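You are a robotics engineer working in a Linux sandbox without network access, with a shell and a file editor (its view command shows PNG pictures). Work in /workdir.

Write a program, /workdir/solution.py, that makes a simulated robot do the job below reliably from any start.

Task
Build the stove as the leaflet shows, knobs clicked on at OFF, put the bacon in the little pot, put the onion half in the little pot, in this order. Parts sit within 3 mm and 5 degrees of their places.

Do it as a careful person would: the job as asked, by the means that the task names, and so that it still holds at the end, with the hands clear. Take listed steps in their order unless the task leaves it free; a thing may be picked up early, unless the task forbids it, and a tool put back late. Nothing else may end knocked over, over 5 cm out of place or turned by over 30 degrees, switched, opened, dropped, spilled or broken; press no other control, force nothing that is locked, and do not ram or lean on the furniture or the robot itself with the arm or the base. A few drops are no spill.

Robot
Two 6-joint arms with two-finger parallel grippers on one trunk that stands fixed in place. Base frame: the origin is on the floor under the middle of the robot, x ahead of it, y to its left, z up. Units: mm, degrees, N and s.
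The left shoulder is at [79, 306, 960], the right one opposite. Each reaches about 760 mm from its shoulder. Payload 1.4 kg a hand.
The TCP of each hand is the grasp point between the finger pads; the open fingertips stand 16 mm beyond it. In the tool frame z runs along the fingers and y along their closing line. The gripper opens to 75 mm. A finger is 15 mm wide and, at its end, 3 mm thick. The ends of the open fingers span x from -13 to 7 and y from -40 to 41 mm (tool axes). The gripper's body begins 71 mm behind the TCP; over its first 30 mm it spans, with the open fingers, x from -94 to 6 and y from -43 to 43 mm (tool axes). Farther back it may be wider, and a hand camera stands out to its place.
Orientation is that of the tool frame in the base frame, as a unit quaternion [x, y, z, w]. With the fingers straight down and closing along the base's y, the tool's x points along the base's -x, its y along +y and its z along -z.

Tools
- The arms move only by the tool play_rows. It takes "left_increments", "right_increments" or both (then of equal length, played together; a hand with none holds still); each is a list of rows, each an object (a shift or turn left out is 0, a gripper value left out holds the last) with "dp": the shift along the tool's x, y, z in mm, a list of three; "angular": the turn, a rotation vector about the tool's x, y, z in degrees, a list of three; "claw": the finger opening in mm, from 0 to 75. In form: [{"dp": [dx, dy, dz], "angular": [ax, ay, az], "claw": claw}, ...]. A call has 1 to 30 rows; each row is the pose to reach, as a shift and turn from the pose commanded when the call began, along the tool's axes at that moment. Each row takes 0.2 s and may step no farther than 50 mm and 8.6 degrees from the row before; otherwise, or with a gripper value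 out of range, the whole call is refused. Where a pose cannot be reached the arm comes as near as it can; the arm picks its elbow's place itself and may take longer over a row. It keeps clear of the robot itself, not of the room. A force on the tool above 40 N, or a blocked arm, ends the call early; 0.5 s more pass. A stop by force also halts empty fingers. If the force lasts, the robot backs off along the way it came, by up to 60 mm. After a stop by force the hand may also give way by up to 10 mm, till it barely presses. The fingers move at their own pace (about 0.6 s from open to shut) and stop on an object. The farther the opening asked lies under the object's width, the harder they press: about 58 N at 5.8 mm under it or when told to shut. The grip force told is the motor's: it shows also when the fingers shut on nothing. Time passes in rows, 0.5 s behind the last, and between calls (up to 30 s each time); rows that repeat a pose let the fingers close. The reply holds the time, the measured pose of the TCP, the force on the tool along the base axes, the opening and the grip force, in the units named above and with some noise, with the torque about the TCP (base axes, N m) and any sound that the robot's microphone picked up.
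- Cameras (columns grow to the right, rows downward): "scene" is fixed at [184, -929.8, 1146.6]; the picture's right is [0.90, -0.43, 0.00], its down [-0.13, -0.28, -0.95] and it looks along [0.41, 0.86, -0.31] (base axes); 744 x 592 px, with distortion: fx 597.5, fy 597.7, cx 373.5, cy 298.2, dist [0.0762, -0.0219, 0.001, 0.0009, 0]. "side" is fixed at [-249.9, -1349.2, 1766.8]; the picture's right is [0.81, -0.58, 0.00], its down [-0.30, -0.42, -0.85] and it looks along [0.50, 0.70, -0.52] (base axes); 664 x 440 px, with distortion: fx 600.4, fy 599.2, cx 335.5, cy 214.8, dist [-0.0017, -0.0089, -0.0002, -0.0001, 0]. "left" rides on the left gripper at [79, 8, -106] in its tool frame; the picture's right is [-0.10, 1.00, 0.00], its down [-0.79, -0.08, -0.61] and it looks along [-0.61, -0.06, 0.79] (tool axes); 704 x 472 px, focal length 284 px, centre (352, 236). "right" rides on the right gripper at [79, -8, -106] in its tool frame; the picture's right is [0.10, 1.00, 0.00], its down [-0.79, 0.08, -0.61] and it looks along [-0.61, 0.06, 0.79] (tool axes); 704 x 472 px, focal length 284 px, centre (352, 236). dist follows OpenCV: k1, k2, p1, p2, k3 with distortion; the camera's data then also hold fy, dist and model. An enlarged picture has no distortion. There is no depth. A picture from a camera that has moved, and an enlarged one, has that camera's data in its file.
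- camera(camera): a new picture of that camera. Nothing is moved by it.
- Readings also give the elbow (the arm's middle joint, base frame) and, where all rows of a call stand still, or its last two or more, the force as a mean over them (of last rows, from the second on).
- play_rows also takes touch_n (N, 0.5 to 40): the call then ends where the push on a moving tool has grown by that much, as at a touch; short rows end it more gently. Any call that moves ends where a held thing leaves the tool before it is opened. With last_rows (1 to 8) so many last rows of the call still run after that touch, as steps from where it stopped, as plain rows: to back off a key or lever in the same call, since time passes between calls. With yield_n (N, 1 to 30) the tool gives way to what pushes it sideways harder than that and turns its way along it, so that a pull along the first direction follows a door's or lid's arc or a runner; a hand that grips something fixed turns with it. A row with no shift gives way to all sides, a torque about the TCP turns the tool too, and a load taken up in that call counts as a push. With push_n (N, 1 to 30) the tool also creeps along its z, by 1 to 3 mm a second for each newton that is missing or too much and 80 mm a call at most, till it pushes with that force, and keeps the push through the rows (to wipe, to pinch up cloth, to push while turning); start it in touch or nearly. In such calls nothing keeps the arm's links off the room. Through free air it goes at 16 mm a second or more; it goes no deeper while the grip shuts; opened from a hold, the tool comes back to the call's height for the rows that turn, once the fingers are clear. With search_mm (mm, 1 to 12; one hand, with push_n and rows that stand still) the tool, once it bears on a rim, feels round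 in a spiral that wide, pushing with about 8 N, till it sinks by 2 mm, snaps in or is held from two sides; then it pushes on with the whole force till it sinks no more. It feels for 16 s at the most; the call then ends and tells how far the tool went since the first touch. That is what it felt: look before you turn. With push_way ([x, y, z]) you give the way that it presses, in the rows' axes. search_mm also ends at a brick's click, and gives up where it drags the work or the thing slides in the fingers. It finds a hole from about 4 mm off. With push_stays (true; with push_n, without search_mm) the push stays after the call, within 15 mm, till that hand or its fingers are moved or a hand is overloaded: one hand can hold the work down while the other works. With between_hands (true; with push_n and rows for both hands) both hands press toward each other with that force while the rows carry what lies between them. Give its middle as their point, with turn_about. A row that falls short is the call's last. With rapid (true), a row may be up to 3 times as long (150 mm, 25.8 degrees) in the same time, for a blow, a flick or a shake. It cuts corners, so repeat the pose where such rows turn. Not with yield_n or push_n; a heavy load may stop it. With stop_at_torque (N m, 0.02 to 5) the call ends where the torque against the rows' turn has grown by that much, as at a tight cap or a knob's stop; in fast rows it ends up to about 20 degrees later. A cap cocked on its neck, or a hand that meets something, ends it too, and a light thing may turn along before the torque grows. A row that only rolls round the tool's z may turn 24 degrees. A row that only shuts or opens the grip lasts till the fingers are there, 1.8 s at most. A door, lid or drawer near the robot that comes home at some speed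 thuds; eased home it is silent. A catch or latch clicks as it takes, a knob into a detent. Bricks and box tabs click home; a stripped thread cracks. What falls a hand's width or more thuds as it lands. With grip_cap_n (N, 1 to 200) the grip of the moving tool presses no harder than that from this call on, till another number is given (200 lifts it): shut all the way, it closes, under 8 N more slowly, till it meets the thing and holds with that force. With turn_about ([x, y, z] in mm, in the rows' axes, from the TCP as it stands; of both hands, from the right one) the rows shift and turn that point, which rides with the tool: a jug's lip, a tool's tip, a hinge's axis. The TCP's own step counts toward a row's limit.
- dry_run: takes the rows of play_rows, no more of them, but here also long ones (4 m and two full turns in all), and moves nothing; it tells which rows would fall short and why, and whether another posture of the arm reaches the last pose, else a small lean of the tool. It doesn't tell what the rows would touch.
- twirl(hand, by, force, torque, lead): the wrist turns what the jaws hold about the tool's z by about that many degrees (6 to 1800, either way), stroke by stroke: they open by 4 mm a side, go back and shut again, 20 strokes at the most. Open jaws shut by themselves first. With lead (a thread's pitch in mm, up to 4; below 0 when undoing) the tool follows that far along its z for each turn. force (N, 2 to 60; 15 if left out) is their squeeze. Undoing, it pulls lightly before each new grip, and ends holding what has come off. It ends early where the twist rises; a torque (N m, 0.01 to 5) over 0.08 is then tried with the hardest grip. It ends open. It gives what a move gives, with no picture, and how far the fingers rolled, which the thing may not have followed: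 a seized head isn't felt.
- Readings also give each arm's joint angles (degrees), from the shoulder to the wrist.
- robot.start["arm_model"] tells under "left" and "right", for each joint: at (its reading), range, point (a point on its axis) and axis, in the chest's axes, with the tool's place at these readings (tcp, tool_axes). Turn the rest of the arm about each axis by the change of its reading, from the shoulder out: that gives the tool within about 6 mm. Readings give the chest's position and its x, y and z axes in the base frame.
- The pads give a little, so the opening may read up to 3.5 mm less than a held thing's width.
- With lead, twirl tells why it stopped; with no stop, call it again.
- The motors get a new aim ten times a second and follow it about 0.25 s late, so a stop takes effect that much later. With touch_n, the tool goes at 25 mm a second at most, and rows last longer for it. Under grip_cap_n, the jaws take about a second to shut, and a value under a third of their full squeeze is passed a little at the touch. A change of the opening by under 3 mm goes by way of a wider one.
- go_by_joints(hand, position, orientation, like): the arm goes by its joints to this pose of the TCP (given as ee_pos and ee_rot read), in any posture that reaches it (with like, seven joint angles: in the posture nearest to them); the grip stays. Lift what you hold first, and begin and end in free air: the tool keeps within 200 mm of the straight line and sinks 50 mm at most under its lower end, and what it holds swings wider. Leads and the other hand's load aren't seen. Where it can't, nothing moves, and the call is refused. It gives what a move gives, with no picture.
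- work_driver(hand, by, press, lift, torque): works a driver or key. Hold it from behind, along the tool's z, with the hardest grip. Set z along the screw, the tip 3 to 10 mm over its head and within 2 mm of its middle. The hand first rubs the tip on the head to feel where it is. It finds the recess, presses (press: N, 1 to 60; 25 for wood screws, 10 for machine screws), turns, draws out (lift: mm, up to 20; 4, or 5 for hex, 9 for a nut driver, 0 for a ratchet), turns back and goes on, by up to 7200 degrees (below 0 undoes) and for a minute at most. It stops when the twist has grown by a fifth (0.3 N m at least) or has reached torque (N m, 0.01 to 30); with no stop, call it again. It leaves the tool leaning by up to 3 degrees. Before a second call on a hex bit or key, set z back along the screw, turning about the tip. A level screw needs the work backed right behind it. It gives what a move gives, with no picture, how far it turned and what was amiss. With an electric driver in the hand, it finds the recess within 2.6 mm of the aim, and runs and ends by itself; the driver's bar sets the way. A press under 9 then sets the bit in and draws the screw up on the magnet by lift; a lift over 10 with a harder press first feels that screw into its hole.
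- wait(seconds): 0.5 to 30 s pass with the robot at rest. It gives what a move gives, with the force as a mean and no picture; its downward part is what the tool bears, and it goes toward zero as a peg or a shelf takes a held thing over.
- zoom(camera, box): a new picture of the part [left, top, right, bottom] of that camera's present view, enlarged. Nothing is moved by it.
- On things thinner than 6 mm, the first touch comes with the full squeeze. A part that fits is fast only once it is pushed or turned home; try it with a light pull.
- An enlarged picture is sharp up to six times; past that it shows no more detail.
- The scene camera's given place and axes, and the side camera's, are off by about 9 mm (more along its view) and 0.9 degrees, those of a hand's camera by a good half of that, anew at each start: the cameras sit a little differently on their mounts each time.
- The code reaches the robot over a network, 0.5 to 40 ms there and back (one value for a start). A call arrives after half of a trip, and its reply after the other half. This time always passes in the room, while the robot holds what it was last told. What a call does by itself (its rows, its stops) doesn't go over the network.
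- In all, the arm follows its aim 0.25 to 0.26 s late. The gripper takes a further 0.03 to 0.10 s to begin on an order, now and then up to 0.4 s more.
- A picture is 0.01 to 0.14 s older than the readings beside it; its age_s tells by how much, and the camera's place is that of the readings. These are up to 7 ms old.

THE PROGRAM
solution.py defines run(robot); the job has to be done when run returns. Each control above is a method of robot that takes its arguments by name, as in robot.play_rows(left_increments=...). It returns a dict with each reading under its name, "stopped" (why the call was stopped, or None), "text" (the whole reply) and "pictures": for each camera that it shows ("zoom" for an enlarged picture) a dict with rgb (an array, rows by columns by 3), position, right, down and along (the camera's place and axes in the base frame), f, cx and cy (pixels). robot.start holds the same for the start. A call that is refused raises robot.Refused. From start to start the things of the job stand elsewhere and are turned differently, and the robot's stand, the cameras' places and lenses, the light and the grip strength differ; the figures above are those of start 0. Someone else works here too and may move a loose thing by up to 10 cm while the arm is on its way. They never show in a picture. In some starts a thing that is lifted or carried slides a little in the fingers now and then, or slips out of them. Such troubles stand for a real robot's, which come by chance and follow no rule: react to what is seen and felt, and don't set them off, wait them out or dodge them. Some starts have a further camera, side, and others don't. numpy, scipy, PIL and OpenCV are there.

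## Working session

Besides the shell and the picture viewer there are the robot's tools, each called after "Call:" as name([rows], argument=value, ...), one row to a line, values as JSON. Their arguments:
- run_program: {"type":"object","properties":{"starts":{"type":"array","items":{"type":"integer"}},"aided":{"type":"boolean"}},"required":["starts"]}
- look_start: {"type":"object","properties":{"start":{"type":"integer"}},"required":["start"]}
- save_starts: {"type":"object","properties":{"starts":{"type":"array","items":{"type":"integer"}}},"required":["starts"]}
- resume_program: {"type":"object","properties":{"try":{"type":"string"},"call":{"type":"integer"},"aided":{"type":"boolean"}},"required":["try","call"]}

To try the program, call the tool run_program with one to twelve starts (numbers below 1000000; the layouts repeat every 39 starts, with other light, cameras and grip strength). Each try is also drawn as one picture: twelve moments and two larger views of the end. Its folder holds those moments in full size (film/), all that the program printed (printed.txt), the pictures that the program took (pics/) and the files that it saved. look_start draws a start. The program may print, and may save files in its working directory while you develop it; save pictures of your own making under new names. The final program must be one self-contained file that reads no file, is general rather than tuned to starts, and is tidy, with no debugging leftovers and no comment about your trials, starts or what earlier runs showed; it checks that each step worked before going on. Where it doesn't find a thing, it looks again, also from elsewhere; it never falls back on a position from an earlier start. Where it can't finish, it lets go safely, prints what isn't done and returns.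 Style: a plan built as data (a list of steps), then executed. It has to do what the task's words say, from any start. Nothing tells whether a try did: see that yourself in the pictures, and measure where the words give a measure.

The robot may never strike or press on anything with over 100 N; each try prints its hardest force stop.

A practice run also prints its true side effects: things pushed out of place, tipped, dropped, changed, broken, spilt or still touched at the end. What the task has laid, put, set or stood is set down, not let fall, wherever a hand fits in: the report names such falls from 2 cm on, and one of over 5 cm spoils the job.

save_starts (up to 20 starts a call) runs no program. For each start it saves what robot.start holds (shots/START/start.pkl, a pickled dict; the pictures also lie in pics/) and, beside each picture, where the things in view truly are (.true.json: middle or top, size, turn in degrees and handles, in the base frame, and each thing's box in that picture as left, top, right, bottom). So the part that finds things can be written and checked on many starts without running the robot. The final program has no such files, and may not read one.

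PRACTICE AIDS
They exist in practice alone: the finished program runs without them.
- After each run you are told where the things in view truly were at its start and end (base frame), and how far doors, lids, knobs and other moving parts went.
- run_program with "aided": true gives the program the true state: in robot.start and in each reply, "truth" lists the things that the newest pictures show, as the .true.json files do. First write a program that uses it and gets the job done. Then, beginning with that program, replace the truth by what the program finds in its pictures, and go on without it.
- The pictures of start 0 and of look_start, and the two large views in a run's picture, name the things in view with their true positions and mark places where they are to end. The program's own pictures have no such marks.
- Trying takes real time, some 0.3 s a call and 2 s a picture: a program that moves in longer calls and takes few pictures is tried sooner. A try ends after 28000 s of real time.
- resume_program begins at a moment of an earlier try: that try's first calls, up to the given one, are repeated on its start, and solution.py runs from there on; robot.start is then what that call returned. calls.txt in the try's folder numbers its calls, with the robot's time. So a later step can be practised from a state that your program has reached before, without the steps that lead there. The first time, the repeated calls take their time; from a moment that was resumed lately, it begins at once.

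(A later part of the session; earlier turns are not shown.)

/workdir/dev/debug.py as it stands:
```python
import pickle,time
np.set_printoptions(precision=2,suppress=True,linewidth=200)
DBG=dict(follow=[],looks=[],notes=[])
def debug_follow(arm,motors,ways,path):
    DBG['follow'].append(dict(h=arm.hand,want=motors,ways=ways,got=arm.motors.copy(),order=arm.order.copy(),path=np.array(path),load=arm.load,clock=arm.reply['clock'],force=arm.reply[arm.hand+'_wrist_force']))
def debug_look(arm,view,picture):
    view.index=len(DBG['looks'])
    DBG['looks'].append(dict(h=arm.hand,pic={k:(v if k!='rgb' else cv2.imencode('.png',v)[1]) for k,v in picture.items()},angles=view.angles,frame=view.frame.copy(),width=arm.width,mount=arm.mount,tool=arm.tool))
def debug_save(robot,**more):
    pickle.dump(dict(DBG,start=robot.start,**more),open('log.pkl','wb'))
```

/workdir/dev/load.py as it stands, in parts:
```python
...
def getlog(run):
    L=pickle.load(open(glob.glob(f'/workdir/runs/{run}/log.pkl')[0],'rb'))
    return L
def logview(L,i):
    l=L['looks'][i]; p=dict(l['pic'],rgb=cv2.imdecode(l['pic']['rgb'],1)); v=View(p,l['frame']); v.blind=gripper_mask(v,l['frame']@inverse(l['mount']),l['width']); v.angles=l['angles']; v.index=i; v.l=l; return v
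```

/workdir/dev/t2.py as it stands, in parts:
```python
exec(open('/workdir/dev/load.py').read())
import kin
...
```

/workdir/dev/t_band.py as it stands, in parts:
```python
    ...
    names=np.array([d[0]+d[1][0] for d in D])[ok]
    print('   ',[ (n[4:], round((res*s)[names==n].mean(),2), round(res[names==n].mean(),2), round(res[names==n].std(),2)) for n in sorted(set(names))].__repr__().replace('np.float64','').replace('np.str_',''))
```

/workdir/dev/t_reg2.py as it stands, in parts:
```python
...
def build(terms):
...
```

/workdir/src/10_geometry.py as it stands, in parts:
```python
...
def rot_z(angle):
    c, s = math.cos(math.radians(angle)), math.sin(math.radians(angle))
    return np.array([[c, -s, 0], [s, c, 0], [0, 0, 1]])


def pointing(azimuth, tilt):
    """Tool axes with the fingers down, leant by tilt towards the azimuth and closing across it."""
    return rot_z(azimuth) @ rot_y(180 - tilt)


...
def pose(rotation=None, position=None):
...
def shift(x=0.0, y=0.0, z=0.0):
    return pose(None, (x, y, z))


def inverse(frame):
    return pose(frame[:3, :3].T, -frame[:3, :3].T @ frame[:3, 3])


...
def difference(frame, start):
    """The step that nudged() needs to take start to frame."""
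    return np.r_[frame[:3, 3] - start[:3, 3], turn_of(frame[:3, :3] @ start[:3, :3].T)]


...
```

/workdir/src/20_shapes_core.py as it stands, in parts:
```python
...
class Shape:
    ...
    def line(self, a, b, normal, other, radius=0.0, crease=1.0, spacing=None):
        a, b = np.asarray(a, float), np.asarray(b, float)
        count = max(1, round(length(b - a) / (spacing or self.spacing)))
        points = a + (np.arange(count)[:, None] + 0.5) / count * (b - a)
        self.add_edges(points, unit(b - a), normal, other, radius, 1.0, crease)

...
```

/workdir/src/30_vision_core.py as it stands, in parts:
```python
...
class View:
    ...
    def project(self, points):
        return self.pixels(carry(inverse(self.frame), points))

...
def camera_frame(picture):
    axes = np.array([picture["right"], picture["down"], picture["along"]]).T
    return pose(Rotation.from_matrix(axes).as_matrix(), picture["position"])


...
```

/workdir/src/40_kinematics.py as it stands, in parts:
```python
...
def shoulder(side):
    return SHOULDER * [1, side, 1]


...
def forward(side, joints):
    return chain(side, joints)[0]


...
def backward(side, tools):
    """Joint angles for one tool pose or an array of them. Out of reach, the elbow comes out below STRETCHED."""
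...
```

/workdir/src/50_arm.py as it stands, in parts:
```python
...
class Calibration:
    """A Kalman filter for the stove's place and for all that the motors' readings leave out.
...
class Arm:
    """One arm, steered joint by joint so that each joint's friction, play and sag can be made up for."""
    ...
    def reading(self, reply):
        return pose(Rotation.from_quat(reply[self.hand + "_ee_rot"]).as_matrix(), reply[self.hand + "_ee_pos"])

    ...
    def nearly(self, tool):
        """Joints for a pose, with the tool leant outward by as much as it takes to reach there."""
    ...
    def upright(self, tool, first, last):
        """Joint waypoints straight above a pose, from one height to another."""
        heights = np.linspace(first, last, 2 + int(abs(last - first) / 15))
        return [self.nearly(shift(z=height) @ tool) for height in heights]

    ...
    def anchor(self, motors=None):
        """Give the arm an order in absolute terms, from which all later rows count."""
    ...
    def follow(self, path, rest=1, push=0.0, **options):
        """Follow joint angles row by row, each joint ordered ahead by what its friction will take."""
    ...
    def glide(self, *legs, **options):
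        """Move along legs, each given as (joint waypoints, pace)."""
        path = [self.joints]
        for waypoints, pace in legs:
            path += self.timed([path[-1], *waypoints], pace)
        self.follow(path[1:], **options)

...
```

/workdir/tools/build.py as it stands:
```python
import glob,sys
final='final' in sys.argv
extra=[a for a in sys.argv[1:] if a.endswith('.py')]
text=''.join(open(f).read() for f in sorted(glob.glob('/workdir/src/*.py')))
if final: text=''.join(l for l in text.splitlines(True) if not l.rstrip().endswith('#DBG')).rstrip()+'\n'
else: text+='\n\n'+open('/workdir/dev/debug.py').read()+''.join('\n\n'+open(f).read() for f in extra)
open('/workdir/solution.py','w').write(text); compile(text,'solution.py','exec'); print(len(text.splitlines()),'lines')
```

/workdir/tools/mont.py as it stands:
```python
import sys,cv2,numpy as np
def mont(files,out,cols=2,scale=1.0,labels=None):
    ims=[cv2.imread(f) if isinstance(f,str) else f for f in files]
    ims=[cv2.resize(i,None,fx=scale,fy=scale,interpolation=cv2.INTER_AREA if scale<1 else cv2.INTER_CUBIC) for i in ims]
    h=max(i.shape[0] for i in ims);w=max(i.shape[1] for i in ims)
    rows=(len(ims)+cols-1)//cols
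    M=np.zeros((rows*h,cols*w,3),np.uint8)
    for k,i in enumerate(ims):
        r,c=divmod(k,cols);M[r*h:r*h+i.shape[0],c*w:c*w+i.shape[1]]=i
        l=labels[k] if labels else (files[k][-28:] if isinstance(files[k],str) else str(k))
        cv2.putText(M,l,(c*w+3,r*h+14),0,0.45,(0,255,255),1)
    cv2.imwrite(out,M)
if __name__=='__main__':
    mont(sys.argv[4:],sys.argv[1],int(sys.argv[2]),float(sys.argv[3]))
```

```bash
cd /workdir
cat > /tmp/t.py <<'E'
exec(open('/workdir/dev/load.py').read())
L=getlog('009_start3')
ims=[cv2.resize(logview(L,i).rgb[::-1,::-1,::-1],None,fx=.54,fy=.54,interpolation=cv2.INTER_AREA) for i in (0,1,2,3,4,5,7,8,9,10,11,12)]
cv2.imwrite('/workdir/view/m.png',np.vstack([np.hstack(ims[i:i+4]) for i in(0,4,8)]))
F=[f for s in range(10) for f in getlog(f'009_start{s}')['follow']]
E=np.array([(f['got']-f['want']) for f in F]); W=np.array([f['ways'] for f in F])
for j in range(6):
    print(j+1,[ (w,(W[:,j]==w).sum(),E[W[:,j]==w,j].mean().round(2),E[W[:,j]==w,j].std().round(2)) for w in(-1,0,1) if (W[:,j]==w).any()].__repr__().replace('np.float64','').replace('np.int64',''))
E
python /tmp/t.py
```

```text
1 [(-1, (72), (-0.1), (0.16)), (0, (1), (-0.01), (0.0)), (1, (87), (0.15), (0.15))]
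2 [(-1, (81), (-0.03), (0.24)), (1, (79), (0.13), (0.46))]
3 [(-1, (74), (-0.15), (0.91)), (1, (86), (-0.01), (0.4))]
4 [(-1, (117), (-0.24), (0.39)), (0, (1), (0.21), (0.0)), (1, (42), (0.19), (0.26))]
5 [(-1, (72), (-0.12), (0.19)), (0, (25), (-0.15), (0.2)), (1, (63), (0.14), (0.15))]
6 [(-1, (67), (-0.19), (0.29)), (0, (17), (0.18), (0.33)), (1, (76), (0.23), (0.28))]
```

View /workdir/view/m.png

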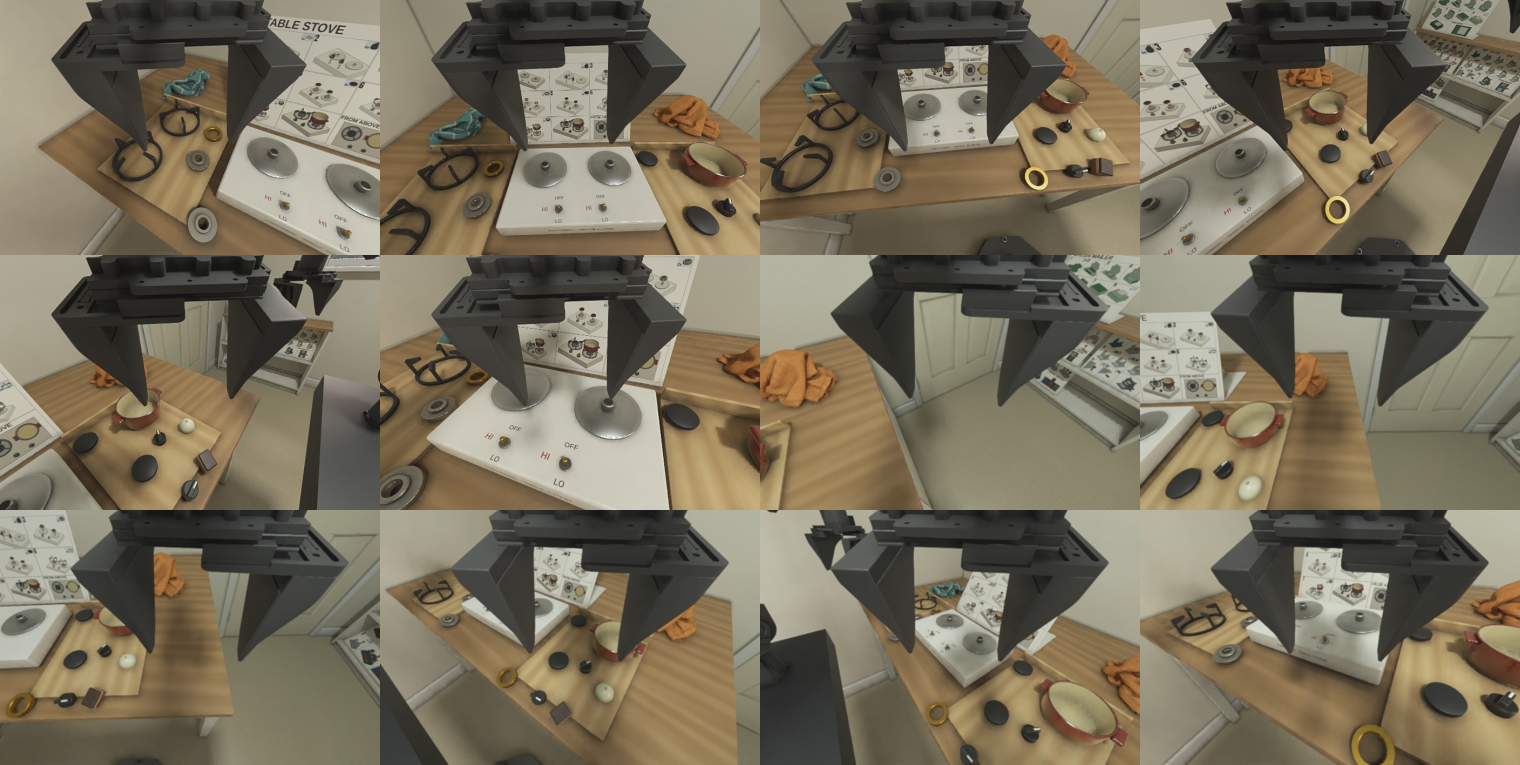

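```bash
cd /workdir; cat > /tmp/t.py <<'E'
exec(open('/workdir/dev/load.py').read())
for s in range(10):
    L=getlog(f'009_start{s}')
    for i,f in enumerate(L['follow']):
        e=f['got']-f['want']
        if np.abs(e[:4]).max()>1.2: print(s,i,f['h'],e,f['want'],f['path'][-3:,2],f['force'])
L=getlog('009_start0'); v=logview(L,5); cv2.imwrite('/workdir/view/m.png',v.rgb[::-1,::-1,::-1])
# motion between reading and picture
for s in range(3):
    L=getlog(f'009_start{s}'); 
    for l in L['looks'][:7]:
        M=inverse(pose(Rotation.from_quat(L['start']['left_ee_rot']).as_matrix(),L['start']['left_ee_pos']))@camera_frame(L['start']['pictures']['left'])
        q=backward(1,camera_frame(l['pic'])@inverse(M)); d=min((q-f['got'] for f in L['follow'] if f['h']=='left'),key=length); print(d,end=' ')
    print()
E
python /tmp/t.py; grep -n -i -E "short|near|reach|clear" runs/009_start0/calls.txt | cut -c1-300 | head -5; head -c 600 runs/009_start0/calls.txt
```

```text
0 5 left [-0.02  1.76 -3.75  0.71  0.32  0.19] [26.39 58.58 32.98 77.52 94.51 31.66] [35.78 32.85 31.88] [1.7, -1.3, 2.2]
0 6 left [-0.09  0.17  1.65 -0.3   0.1   0.14] [ 11.32  48.13  55.44  60.25  74.05 -36.44] [50.45 53.35 54.32] [0.7, -0.5, -1.8]
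0 13 right [-0.09  0.24 -2.01 -0.05  0.13  0.02] [39.44 60.26 28.68 78.94 95.72 31.55] [34.07 30.06 28.72] [-0.6, -0.5, 1.6]
3 13 right [ 0.17 -0.57  1.9  -1.21  0.17  0.22] [57.75 58.51 31.76 74.12 95.35 27.92] [38.2  32.84 31.05] [-2.9, -5.8, -1.2]
4 13 right [ 0.04  2.36 -3.42  0.75  0.06 -0.  ] [51.69 59.26 30.99 73.23 95.69 35.63] [38.61 32.79 30.85] [2.6, 2.0, 1.0]
5 13 right [ 0.18 -0.69  2.21 -1.47 -0.12  0.07] [54.8  60.37 29.04 76.69 92.95 37.41] [35.76 30.64 28.94] [-3.7, -7.3, -0.7]
6 5 left [-0.29  1.22 -1.89 -0.26  0.26 -0.06] [23.47 59.3  30.48 79.08 94.04 35.61] [34.6  31.8  30.87] [-6.8, 2.4, -0.8]
6 13 right [ 0.01 -0.05 -0.11 -1.3   0.14  0.39] [44.89 58.32 32.98 71.47 93.65 33.65] [38.85 34.51 33.06] [-5.5, -6.1, -1.6]
7 14 right [-0.11  0.85 -1.39  0.82 -0.27  0.01] [ 32.2   47.45  56.33  54.3   73.64 -33.93] [52.38 55.37 56.37] [6.9, 3.7, 0.6]
9 13 right [-0.1   1.58 -2.67 -0.12 -0.05 -0.15] [51.41 61.23 26.82 76.01 95.29 37.65] [35.19 29.02 26.96] [-1.3, -2.7, -0.8]
[-0.06 -0.   -0.04  0.04 -0.01 -0.07] [-0.    0.06 -0.2   0.15  0.    0.05] [ 0.02 -0.01  0.01  0.01  0.   -0.09] [ 0.12  0.02 -0.08  0.08  0.12  0.08] [ 0.1   0.09 -0.21  0.16  0.08  0.05] [-0.   -0.35  0.66 -0.32  0.   -0.04] [ 0.1  -0.01 -0.02  0.05  0.07 -0.02] 
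[ 0.13 -0.02 -0.03  0.02  0.1   0.06] [-0.06  0.08 -0.11  0.07 -0.02 -0.11] [-0.03  0.06 -0.15  0.16  0.05 -0.15] [-0.03 -0.15  0.21 -0.01  0.13 -0.09] [-0.02 -0.15  0.16  0.05  0.07 -0.04] [-0.    0.02 -0.1   0.12  0.08 -0.08] [-0.08 -0.08  0.22 -0.17  0.09 -0.12] 
[-0.09 -0.06  0.09 -0.04  0.06 -0.05] [-0.01 -0.01 -0.08  0.13  0.12  0.08] [ 0.01  0.15 -0.22  0.22  0.07  0.05] [-0.    0.11 -0.2   0.12 -0.07  0.06] [ 0.02  0.25 -0.46  0.29  0.02  0.03] [-0.01 -0.01 -0.02  0.12 -0.01  0.11] [ 0.05  0.11 -0.29  0.34  0.01 -0.04] 
1 1.1 s go_by_joints
2 2.4 s go_by_joints
3 4.2 s play_rows
4 4.2 s camera
5 6.5 s play_rows
6 6.6 s camera
7 8.5 s play_rows
8 8.6 s camera
9 11.0 s play_rows
10 11.1 s camera
11 13.1 s play_rows
12 13.1 s camera
13 16.0 s play_rows
14 16.0 s camera
15 18.9 s play_rows
16 18.9 s camera
17 22.6 s play_rows
18 24.3 s play_rows
19 24.4 s camera
20 26.5 s play_rows
21 26.6 s camera
22 28.5 s play_rows
23 28.6 s camera
24 31.1 s play_rows
25 31.1 s camera
26 33.3 s play_rows
27 33.3 s camera
28 36.0 s play_rows
29 36.0 s camera
30 38.9 s play_rows
31 38.9 s camera
32 42.8 s play_rows
```

```bash
cd /workdir; cat > dev/x_fine.py <<'E'
def stance(arm,az,rad,z,tilt,twist=0):
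    az*=arm.side
    return pose(pointing(az+twist*arm.side,tilt),shoulder(arm.side)*[1,1,0]+rot_z(az)@[rad,0,z])
def run(robot):
    cal=Calibration(); arm=Arm(robot,'left',cal); rng=np.random.default_rng(int(robot.start['left_ee_pos'][0]*10))
    arm.anchor(arm.nearly(stance(arm,20,300,1000,0)))
    def tag(t): DBG['follow'][-1].update(tag=t,read=np.delete(arm.reply['left_joint angles'],2),T=arm.reading(arm.reply))
    for k,(rad,tilt) in enumerate([(400,8),(590,33),(480,16),(620,40),(350,8),(540,22)]):
        T=stance(arm,rng.uniform(20,45),rad,890,tilt,rng.uniform(-25,25))
        arm.glide(([arm.nearly(shift(z=70)@T)],40),rest=1); tag('travel')
        arm.glide((arm.upright(T,55,10),15),(arm.upright(T,10,0),4),rest=1); tag('descend')
        for n in range(6):
            q=arm.joints; d=np.zeros(6); d[[3,4]]=rng.uniform(.15,.9,2)*rng.choice([-1,1],2)
            if n>=4: d[[0,5]]=rng.uniform(.15,.9,2)*rng.choice([-1,1],2)
            if n%2: arm.follow([q-np.sign(d)*.7,q-np.sign(d)*.7,q+d-np.sign(d)*.6,q+d],rest=1); tag('detour')
            else: arm.follow([q+d/2,q+d],rest=1); tag('direct')
            DBG['follow'][-1]['d']=d
        q=arm.joints; d=np.array([0,rng.uniform(.6,1.5),0,0,0,0]); arm.follow([q+d*t for t in(.25,.5,.75,1)]); tag('j2'); DBG['follow'][-1]['d']=d
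        arm.glide((arm.upright(T,0,70),15),rest=0); tag('lift')
        if k==3: arm.anchor(); 
    debug_save(robot)
E
python tools/build.py dev/x_fine.py
```

```text
968 lines
```

Call:
run_program(starts=[0,6], aided=true)

```text
start 0: the program crashed; ended at 95 s after 54 calls; force stops 1, the hardest at 40 N; side effects: none; picture: runs/010_start0/film.png
truly, at the start (base frame, mm): table stove middle [632.0, 75.0, 775.0], turned -88.0 degrees; alloy ring base middle [485.0, 305.0, 758.0], turned -90.0 degrees; brass flame ring middle [456.0, 82.0, 746.0], turned -32.0 degrees; black flame cover middle [498.0, -145.0, 756.0], turned 89.0 degrees; pan support middle [478.0, 448.0, 774.0], turned -69.0 degrees; alloy ring base middle [466.0, 210.0, 749.0], turned 96.0 degrees; brass flame ring middle [465.0, -63.0, 746.0], turned 143.0 degrees; black flame cover middle [605.0, -153.0, 756.0], turned 65.0 degrees; pan support middle [670.0, 448.0, 774.0], turned -45.0 degrees; little pot middle [693.0, -379.0, 776.0], turned 139.0 degrees; stove knob middle [449.0, -246.0, 762.0], turned 13.0 degrees; stove knob middle [525.0, -262.0, 762.0], turned 9.0 degrees; bacon middle [417.0, -318.0, 758.0], turned 14.0 degrees; little pot top [693.0, -375.0, 752.0], turned -41.0 degrees; onion half middle [541.0, -363.0, 763.0], turned -166.0 degrees; stove grate board middle [600.0, 390.0, 759.0], turned -90.0 degrees
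truly, at the end (base frame, mm): table stove middle [632.0, 75.0, 775.0], turned -88.0 degrees; alloy ring base middle [485.0, 305.0, 758.0], turned -90.0 degrees; brass flame ring middle [456.0, 82.0, 746.0], turned -32.0 degrees; black flame cover middle [498.0, -145.0, 756.0], turned 89.0 degrees; pan support middle [478.0, 448.0, 774.0], turned -69.0 degrees; alloy ring base middle [466.0, 210.0, 749.0], turned 96.0 degrees; brass flame ring middle [465.0, -63.0, 746.0], turned 143.0 degrees; black flame cover middle [605.0, -153.0, 756.0], turned 65.0 degrees; pan support middle [670.0, 448.0, 774.0], turned -45.0 degrees; little pot middle [693.0, -379.0, 776.0], turned 139.0 degrees; stove knob middle [449.0, -246.0, 762.0], turned 13.0 degrees; stove knob middle [525.0, -262.0, 762.0], turned 9.0 degrees; bacon middle [417.0, -318.0, 758.0], turned 14.0 degrees; little pot top [693.0, -375.0, 752.0], turned -41.0 degrees; onion half middle [541.0, -363.0, 763.0], turned -166.0 degrees; stove grate board middle [600.0, 390.0, 759.0], turned -90.0 degrees
Traceback (most recent call last):
  File "solution.py", line 958, in run
    arm.glide((arm.upright(T,55,10),15),(arm.upright(T,10,0),4),rest=1); tag('descend')
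    ~~~~~~~~~^^^^^^^^^^^^^^^^^^^^^^^^^^^^^^^^^^^^^^^^^^^^^^^^^^^^^^^^^^
  File "solution.py", line 908, in glide
    self.follow(path[1:], **options)
    ~~~~~~~~~~~^^^^^^^^^^^^^^^^^^^^^
  File "solution.py", line 886, in follow
    self.play(orders + orders[-1:] * rest, **options)
    ~~~~~~~~~^^^^^^^^^^^^^^^^^^^^^^^^^^^^^^^^^^^^^^^^
  File "solution.py", line 873, in play
    raise Trouble(f"the {self.hand} arm was stopped: {reply['stopped']}")
<run_path>.Trouble: the left arm was stopped: stopped in row 7 (left hand): the force on the tool passed its limit at 40 N (the readings are from after the stop); the commanded pose is now the measured one

start 6: the program ran to its end; ended at 104 s after 62 calls; force stops 0; side effects: none; picture: runs/010_start6/film.png
truly, at the start (base frame, mm): table stove middle [585.0, 125.0, 775.0], turned -90.0 degrees; alloy ring base middle [404.0, 451.0, 758.0], turned 175.0 degrees; brass flame ring middle [413.0, 199.0, 746.0], turned -123.0 degrees; black flame cover middle [416.0, -35.0, 749.0], turned -51.0 degrees; pan support middle [418.0, 571.0, 771.0], turned 88.0 degrees; alloy ring base middle [464.0, 363.0, 758.0], turned -62.0 degrees; brass flame ring middle [401.0, 89.0, 746.0], turned -81.0 degrees; black flame cover middle [556.0, -386.0, 747.0], turned 111.0 degrees; pan support middle [612.0, 589.0, 772.0], turned 38.0 degrees; little pot middle [627.0, -240.0, 777.0], turned -109.0 degrees; stove knob middle [365.0, -121.0, 753.0], turned 94.0 degrees; stove knob middle [510.0, -132.0, 762.0], turned -160.0 degrees; bacon middle [375.0, -297.0, 759.0], turned 34.0 degrees; little pot top [627.0, -240.0, 753.0], turned 71.0 degrees; onion half middle [408.0, -204.0, 763.0], turned -107.0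 degrees; little pot board middle [550.0, -190.0, 759.0], turned -90.0 degrees
truly, at the end (base frame, mm): table stove middle [585.0, 125.0, 775.0], turned -90.0 degrees; alloy ring base middle [404.0, 451.0, 758.0], turned 175.0 degrees; brass flame ring middle [413.0, 199.0, 746.0], turned -123.0 degrees; black flame cover middle [416.0, -35.0, 749.0], turned -51.0 degrees; pan support middle [418.0, 571.0, 771.0], turned 88.0 degrees; alloy ring base middle [464.0, 363.0, 758.0], turned -62.0 degrees; brass flame ring middle [401.0, 89.0, 746.0], turned -81.0 degrees; black flame cover middle [556.0, -386.0, 747.0], turned 111.0 degrees; pan support middle [612.0, 589.0, 772.0], turned 38.0 degrees; little pot middle [627.0, -240.0, 777.0], turned -109.0 degrees; stove knob middle [365.0, -121.0, 753.0], turned 94.0 degrees; stove knob middle [510.0, -132.0, 762.0], turned -160.0 degrees; bacon middle [375.0, -297.0, 759.0], turned 34.0 degrees; little pot top [627.0, -240.0, 753.0], turned 71.0 degrees; onion half middle [408.0, -204.0, 763.0], turned -107.0 degrees; stove grate board middle [550.0, 440.0, 759.0], turned -90.0 degrees
```

```bash
cd /workdir; cat > /tmp/t.py <<'E'
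exec(open('/workdir/dev/load.py').read())
F=[f for s in(0,6) for f in getlog(f'010_start{s}')['follow']]
print('read-vs-pose',np.std([f['read']-f['got'] for f in F],0),np.mean([f['read']-f['got'] for f in F],0))
for t in('travel','descend','lift','j2'):
    for f in F:
        if f['tag']==t: print(t,f['ways'].astype(int),f['read']-f['want'],difference(f['T'],forward(1,f['want']))[:3],f['want'][2].round())
for t in('direct','detour'):
    for j in(0,3,4,5):
        a=np.array([(abs(f['d'][j]),(f['read']-f['want'])[j]*np.sign(f['d'][j])) for f in F if f['tag']==t and f['d'][j]]); a=a[a[:,0].argsort()]
        print(t,j+1,' '.join('%.2f:%+.2f'%tuple(x) for x in a[::1 if len(a)<20 else 2]),'| mean %.2f sd %.2f'%(a[:,1].mean(),a[:,1].std()))
    print(' rest drift',np.std([(f['read']-g['read'])[1:3] for g,f in zip(F,F[1:]) if f['tag']==t],0))
E
python /tmp/t.py
```

```text
Traceback (most recent call last):
  File "/tmp/t.py", line 2, in <module>
    F=[f for s in(0,6) for f in getlog(f'010_start{s}')['follow']]
                                ~~~~~~^^^^^^^^^^^^^^^^^
  File "<string>", line 18, in getlog
IndexError: list index out of range
```

```bash
cd /workdir; sed -i 's/for s in(0,6)/for s in(6,)/' /tmp/t.py; python /tmp/t.py; ls runs/010_start0/film; tail -3 runs/010_start0/calls.txt
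```

```text
read-vs-pose [0.03 0.08 0.16 0.12 0.06 0.05] [-0.    0.    0.01 -0.   -0.01 -0.01]
travel [-1  1 -1 -1 -1  1] [-0.35  0.08 -0.06 -0.1   0.09 -0.06] [-0.94  2.47  0.3 ] 68.0
travel [ 1  1 -1 -1 -1 -1] [ 0.32  1.83 -3.16  0.87  0.14 -0.09] [ 5.29 -1.44 -0.17] 30.0
travel [-1 -1  1  1  1  1] [-0.15 -0.4   0.55  0.05  0.06 -0.04] [-2.36  0.03  0.54] 43.0
travel [ 1  1 -1 -1  1  1] [ 0.09  1.2  -2.25  1.05 -0.22  0.2 ] [ 2.52  0.07 -0.17] 33.0
travel [-1 -1  1  1 -1 -1] [ 0.09  0.1  -0.04 -0.21  0.16  0.13] [ 0.83  0.68 -0.44] 86.0
travel [-1  1 -1  1  1  1] [ 0.27 -0.48  1.25 -0.32  0.1   0.19] [-0.51 -3.21 -2.  ] 29.0
descend [ 1  1  1 -1  0  0] [ 0.01  0.08 -0.3   0.32  0.02 -0.16] [0.36 0.18 0.67] 82.0
descend [-1 -1  1 -1  0  0] [-0.05  0.7  -1.1   0.76  0.02 -0.01] [-0.41  0.69 -2.01] 36.0
descend [ 1 -1  1 -1  0  0] [-0.09  0.1  -0.2   0.16 -0.2  -0.09] [-0.46  0.16  0.1 ] 63.0
descend [-1  1 -1  1 -1  0] [ 0.02 -0.07  0.23 -0.28 -0.06  0.03] [ 0.58 -0.39 -0.96] 31.0
descend [-1  1  1 -1 -1  0] [-0.01  0.04 -0.03  0.09 -0.04 -0.14] [-0.2   0.24 -0.2 ] 98.0
descend [-1 -1  1 -1 -1 -1] [ 0.07 -0.03  0.33 -0.19  0.06 -0.18] [-0.04 -0.51 -1.15] 42.0
lift [ 1  1 -1  1  1  1] [ 0.01  0.08  0.54 -0.64  0.13  0.34] [ 0.4 -0.1 -2.8] 68.0
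lift [-1 -1 -1  1 -1  1] [ 0.06 -0.27 -1.16  0.53  0.04  0.29] [ 0.68 -0.68  8.32] 30.0
lift [-1  1 -1  1  1 -1] [-0.05 -0.2   0.47 -0.65  0.26 -0.12] [0.34 1.61 0.05] 43.0
lift [ 1 -1  1 -1  1 -1] [-0.01  0.4  -0.47  0.45 -0.12 -0.18] [-0.14 -0.84 -2.08] 33.0
lift [ 1 -1 -1  1  1 -1] [ 0.15 -0.   -0.12 -0.21  0.   -0.07] [1.87 0.39 0.36] 86.0
lift [ 1 -1 -1  1  1  0] [-0.08 -1.07  0.85 -1.32  0.09  0.1 ] [2.28 2.04 6.73] 29.0
j2 [0 1 0 0 0 0] [-0.11  0.04 -0.09  0.06  0.09  0.01] [-0.47  0.72  0.27] 82.0
j2 [0 1 0 0 0 0] [ 0.05 -0.9   1.55 -0.63 -0.03  0.03] [-1.3  -1.    0.87] 30.0
j2 [0 1 0 0 0 0] [ 0.   -0.09  0.19 -0.15 -0.   -0.05] [ 0.41 -0.08 -0.21] 63.0
j2 [0 1 0 0 0 0] [ 0.    0.31 -0.13 -0.11 -0.12 -0.03] [ 0.95 -0.44 -1.86] 32.0
j2 [0 1 0 0 0 0] [ 0.03 -0.14 -0.12  0.11  0.02 -0.03] [0.38 0.1  1.28] 98.0
j2 [0 1 0 0 0 0] [-0.   -0.23  0.37 -0.15 -0.04  0.02] [-0.36 -0.27 -0.03] 44.0
direct 1 0.21:-0.16 0.28:-0.05 0.31:-0.11 0.45:-0.06 0.60:+0.13 0.86:+0.15 | mean -0.02 sd 0.12
direct 4 0.18:-0.30 0.21:+0.01 0.23:+0.51 0.26:+0.42 0.35:+0.18 0.40:+0.38 0.42:-0.06 0.54:+0.33 0.54:-0.18 0.57:+0.72 0.59:+0.03 0.70:+0.01 0.75:-0.47 0.76:+0.68 0.77:+0.49 0.79:-0.29 0.86:-0.10 0.88:-0.73 | mean 0.09 sd 0.39
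direct 5 0.21:-0.21 0.22:+0.03 0.23:-0.16 0.35:-0.11 0.37:+0.09 0.41:+0.17 0.47:-0.29 0.56:+0.00 0.64:-0.12 0.66:-0.09 0.69:+0.13 0.70:-0.25 0.73:+0.12 0.74:-0.10 0.75:-0.16 0.76:+0.12 0.87:-0.32 0.89:-0.20 | mean -0.08 sd 0.15
direct 6 0.23:+0.07 0.23:+0.08 0.42:+0.05 0.56:-0.02 0.62:+0.09 0.88:+0.17 | mean 0.07 sd 0.05
 rest drift [0.08 0.39]
detour 1 0.30:+0.14 0.40:+0.08 0.41:+0.18 0.51:-0.01 0.68:+0.20 0.88:+0.28 | mean 0.15 sd 0.09
detour 4 0.17:+0.05 0.25:-0.29 0.26:-0.08 0.30:+0.37 0.31:-0.42 0.37:-0.17 0.41:-0.12 0.41:-0.64 0.52:-0.25 0.56:+0.26 0.68:+0.23 0.68:+0.11 0.69:-1.11 0.70:-0.92 0.75:-0.74 0.80:-0.08 0.81:-0.17 0.88:+1.21 | mean -0.15 sd 0.51
detour 5 0.18:-0.10 0.23:+0.13 0.23:+0.12 0.25:-0.02 0.32:-0.03 0.32:-0.00 0.39:-0.24 0.42:+0.04 0.49:-0.12 0.65:-0.17 0.65:-0.21 0.70:-0.04 0.72:+0.00 0.73:-0.15 0.73:-0.22 0.75:+0.18 0.77:+0.02 0.88:+0.03 | mean -0.04 sd 0.12
detour 6 0.15:+0.11 0.16:+0.19 0.20:+0.12 0.25:+0.27 0.46:+0.27 0.46:+0.19 | mean 0.19 sd 0.06
 rest drift [0.09 0.69]
00_0s.png
01_6s.png
02_18s.png
03_24s.png
04_36s.png
05_42s.png
06_54s.png
07_61s.png
08_73s.png
09_79s.png
10_91s.png
11_95s.png
52 91.1 s play_rows
53 93.7 s play_rows
54 95.5 s play_rows
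```

View /workdir/runs/010_start0/film.png

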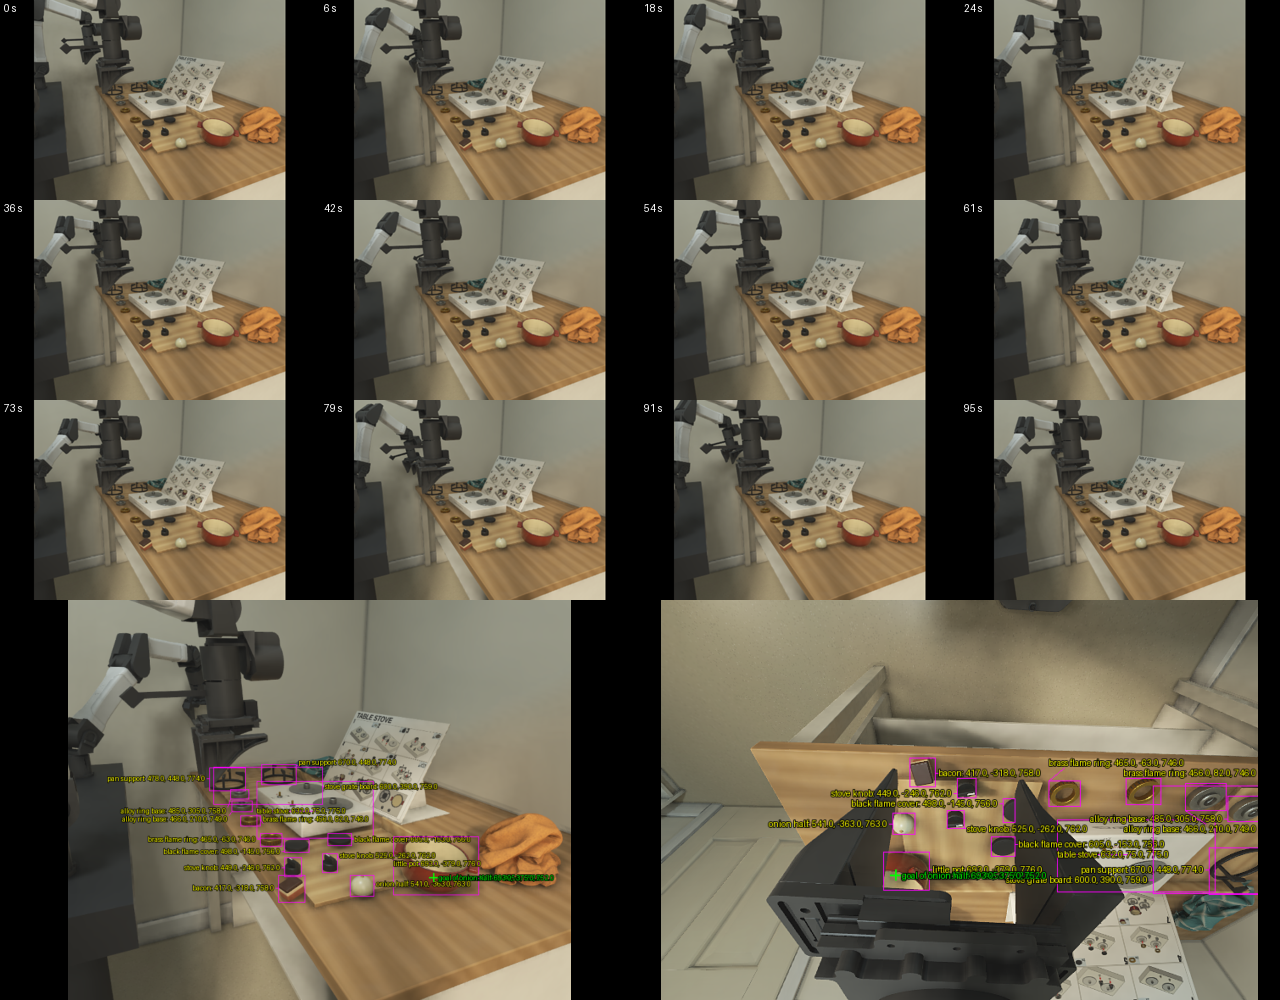

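```bash
cd /workdir; cat > /tmp/t.py <<'E'
exec(open('/workdir/dev/load.py').read())
F=getlog('010_start6')['follow']
for g,f in zip(F,F[1:]):
    if f['tag'] in('direct','detour') and (f['want'][2]<45 or f['want'][2]>90): print(f['tag'][:3],f['want'][2].round(),f['d'][3].round(2),(f['read']-f['want'])[1:4],(f['order']-f['read'])[1:4],difference(f['T'],forward(1,f['want']))[:3],f['force'])
L=getlog('009_start0'); v=logview(L,0)
X,Y=np.meshgrid(np.arange(1100,100,-2.),np.arange(1000,-100,-2.),indexing='ij'); P=v.project(np.dstack([X,Y,0*X+740])).astype(np.float32)
im=cv2.remap(v.rgb[...,::-1],P,None,1)
for y in range(0,1000,100): cv2.putText(im,str(y),(int((1000-y)/2),490),0,.4,(0,0,255)); cv2.line(im,(int((1000-y)/2),0),(int((1000-y)/2),500),(0,255,0),1)
for x in range(200,1100,100): cv2.putText(im,str(x),(0,int((1100-x)/2)),0,.4,(0,0,255))
cv2.imwrite('/workdir/view/m.png',np.hstack([im,cv2.resize(v.rgb[::-1,::-1,::-1],(746,500))]))
E
python /tmp/t.py
```

```text
dir 35.0 0.76 [ 0.15 -0.27  0.68] [-0.29  0.13  0.1 ] [-1.45 -1.09 -0.46] [-5.5, -2.0, -2.2]
det 35.0 0.56 [ 0.1  -0.79  0.26] [-0.24  0.65  0.52] [1.16 0.98 3.26] [3.4, 2.1, 0.7]
dir 34.0 0.23 [-0.03 -0.61  0.51] [-0.11  0.47  0.26] [-0.04  0.25  3.13] [-3.1, -2.0, -0.4]
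det 33.0 -0.75 [-0.08 -0.13  0.74] [-0.06 -0.01 -1.6 ] [-2.03 -1.05  0.68] [-5.8, -2.5, -0.8]
dir 33.0 0.57 [ 0.05 -1.03  0.72] [-0.19  0.89  0.06] [0.36 0.34 5.03] [-2.0, -1.6, -0.5]
det 32.0 -0.69 [ 0.09 -0.94  1.11] [-0.23  0.8  -1.97] [-2.09  2.26  3.57] [-5.0, -3.3, -0.9]
dir 32.0 -0.77 [-0.15  0.17 -0.49] [ 0.01 -0.31 -0.41] [ 1.94 -0.11  1.89] [2.3, 0.4, -0.2]
det 32.0 -0.68 [-0.05 -0.34 -0.11] [-0.09  0.2  -0.8 ] [ 1.58 -0.01  2.91] [3.4, 2.2, 1.2]
dir 32.0 0.54 [ 0.08 -0.12 -0.18] [-0.22 -0.02  1.01] [1.01 0.19 0.29] [3.4, 1.3, 0.6]
det 31.0 -0.7 [ 0.15 -1.07  0.92] [-0.29  0.93 -1.83] [ 0.3  -0.44  3.54] [-5.8, -3.1, -1.0]
dir 30.0 0.35 [-0.23 -0.42  0.18] [0.09 0.28 0.65] [ 0.81 -0.14  3.98] [-2.2, 0.5, -1.0]
det 30.0 -0.88 [-0.16  1.81 -1.21] [ 0.02 -1.95  0.29] [-2.12  1.09 -8.19] [5.0, 2.5, 0.9]
dir 98.0 -0.54 [-0.19  0.1  -0.33] [ 0.05 -0.24 -0.39] [ 1.14 -0.29  0.35] [0.1, 0.1, -0.4]
det 98.0 -0.52 [0.05 0.02 0.25] [-0.19 -0.16 -0.97] [-0.94 -0.51  0.  ] [-0.8, -2.0, -0.4]
dir 99.0 0.59 [ 0.07 -0.16  0.03] [-0.21  0.02  0.6 ] [0.6  0.32 0.09] [0.1, 0.9, 0.3]
det 98.0 -0.37 [ 0.04 -0.05  0.17] [-0.18 -0.09 -0.89] [-0.68 -0.33  0.05] [-1.5, -0.3, -0.8]
dir 98.0 0.21 [ 0.   -0.02  0.01] [-0.14 -0.12  0.62] [-0.    0.33  0.08] [-0.9, 0.4, 0.1]
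det 98.0 0.17 [ 0.01 -0.11  0.05] [-0.15 -0.03  0.58] [-0.02  0.63  0.03] [0.2, -0.7, 0.1]
dir 42.0 -0.26 [ 0.01  0.33 -0.42] [-0.15 -0.47 -0.39] [ 0.99 -0.48 -1.47] [1.0, -0.1, 1.1]
det 43.0 -0.31 [ 0.14 -0.28  0.42] [-0.28  0.14 -1.23] [-0.7  -0.53  0.05] [-0.8, -0.3, 0.0]
dir 43.0 0.7 [ 0.16 -0.16  0.01] [-0.3   0.02  0.72] [ 0.82  0.35 -0.08] [3.0, 1.0, 1.1]
det 43.0 -0.81 [ 0.07 -0.14  0.17] [-0.21 -0.   -0.99] [-0.38 -0.41  0.15] [0.7, -1.1, 0.1]
dir 43.0 0.88 [-0.    0.58 -0.73] [-0.14 -0.72  1.46] [ 0.02  1.49 -2.28] [4.0, 4.0, 0.6]
det 43.0 0.41 [ 0.01  1.1  -0.64] [-0.15 -1.24  1.37] [-2.38  0.38 -5.14] [1.1, 1.0, 0.6]
```

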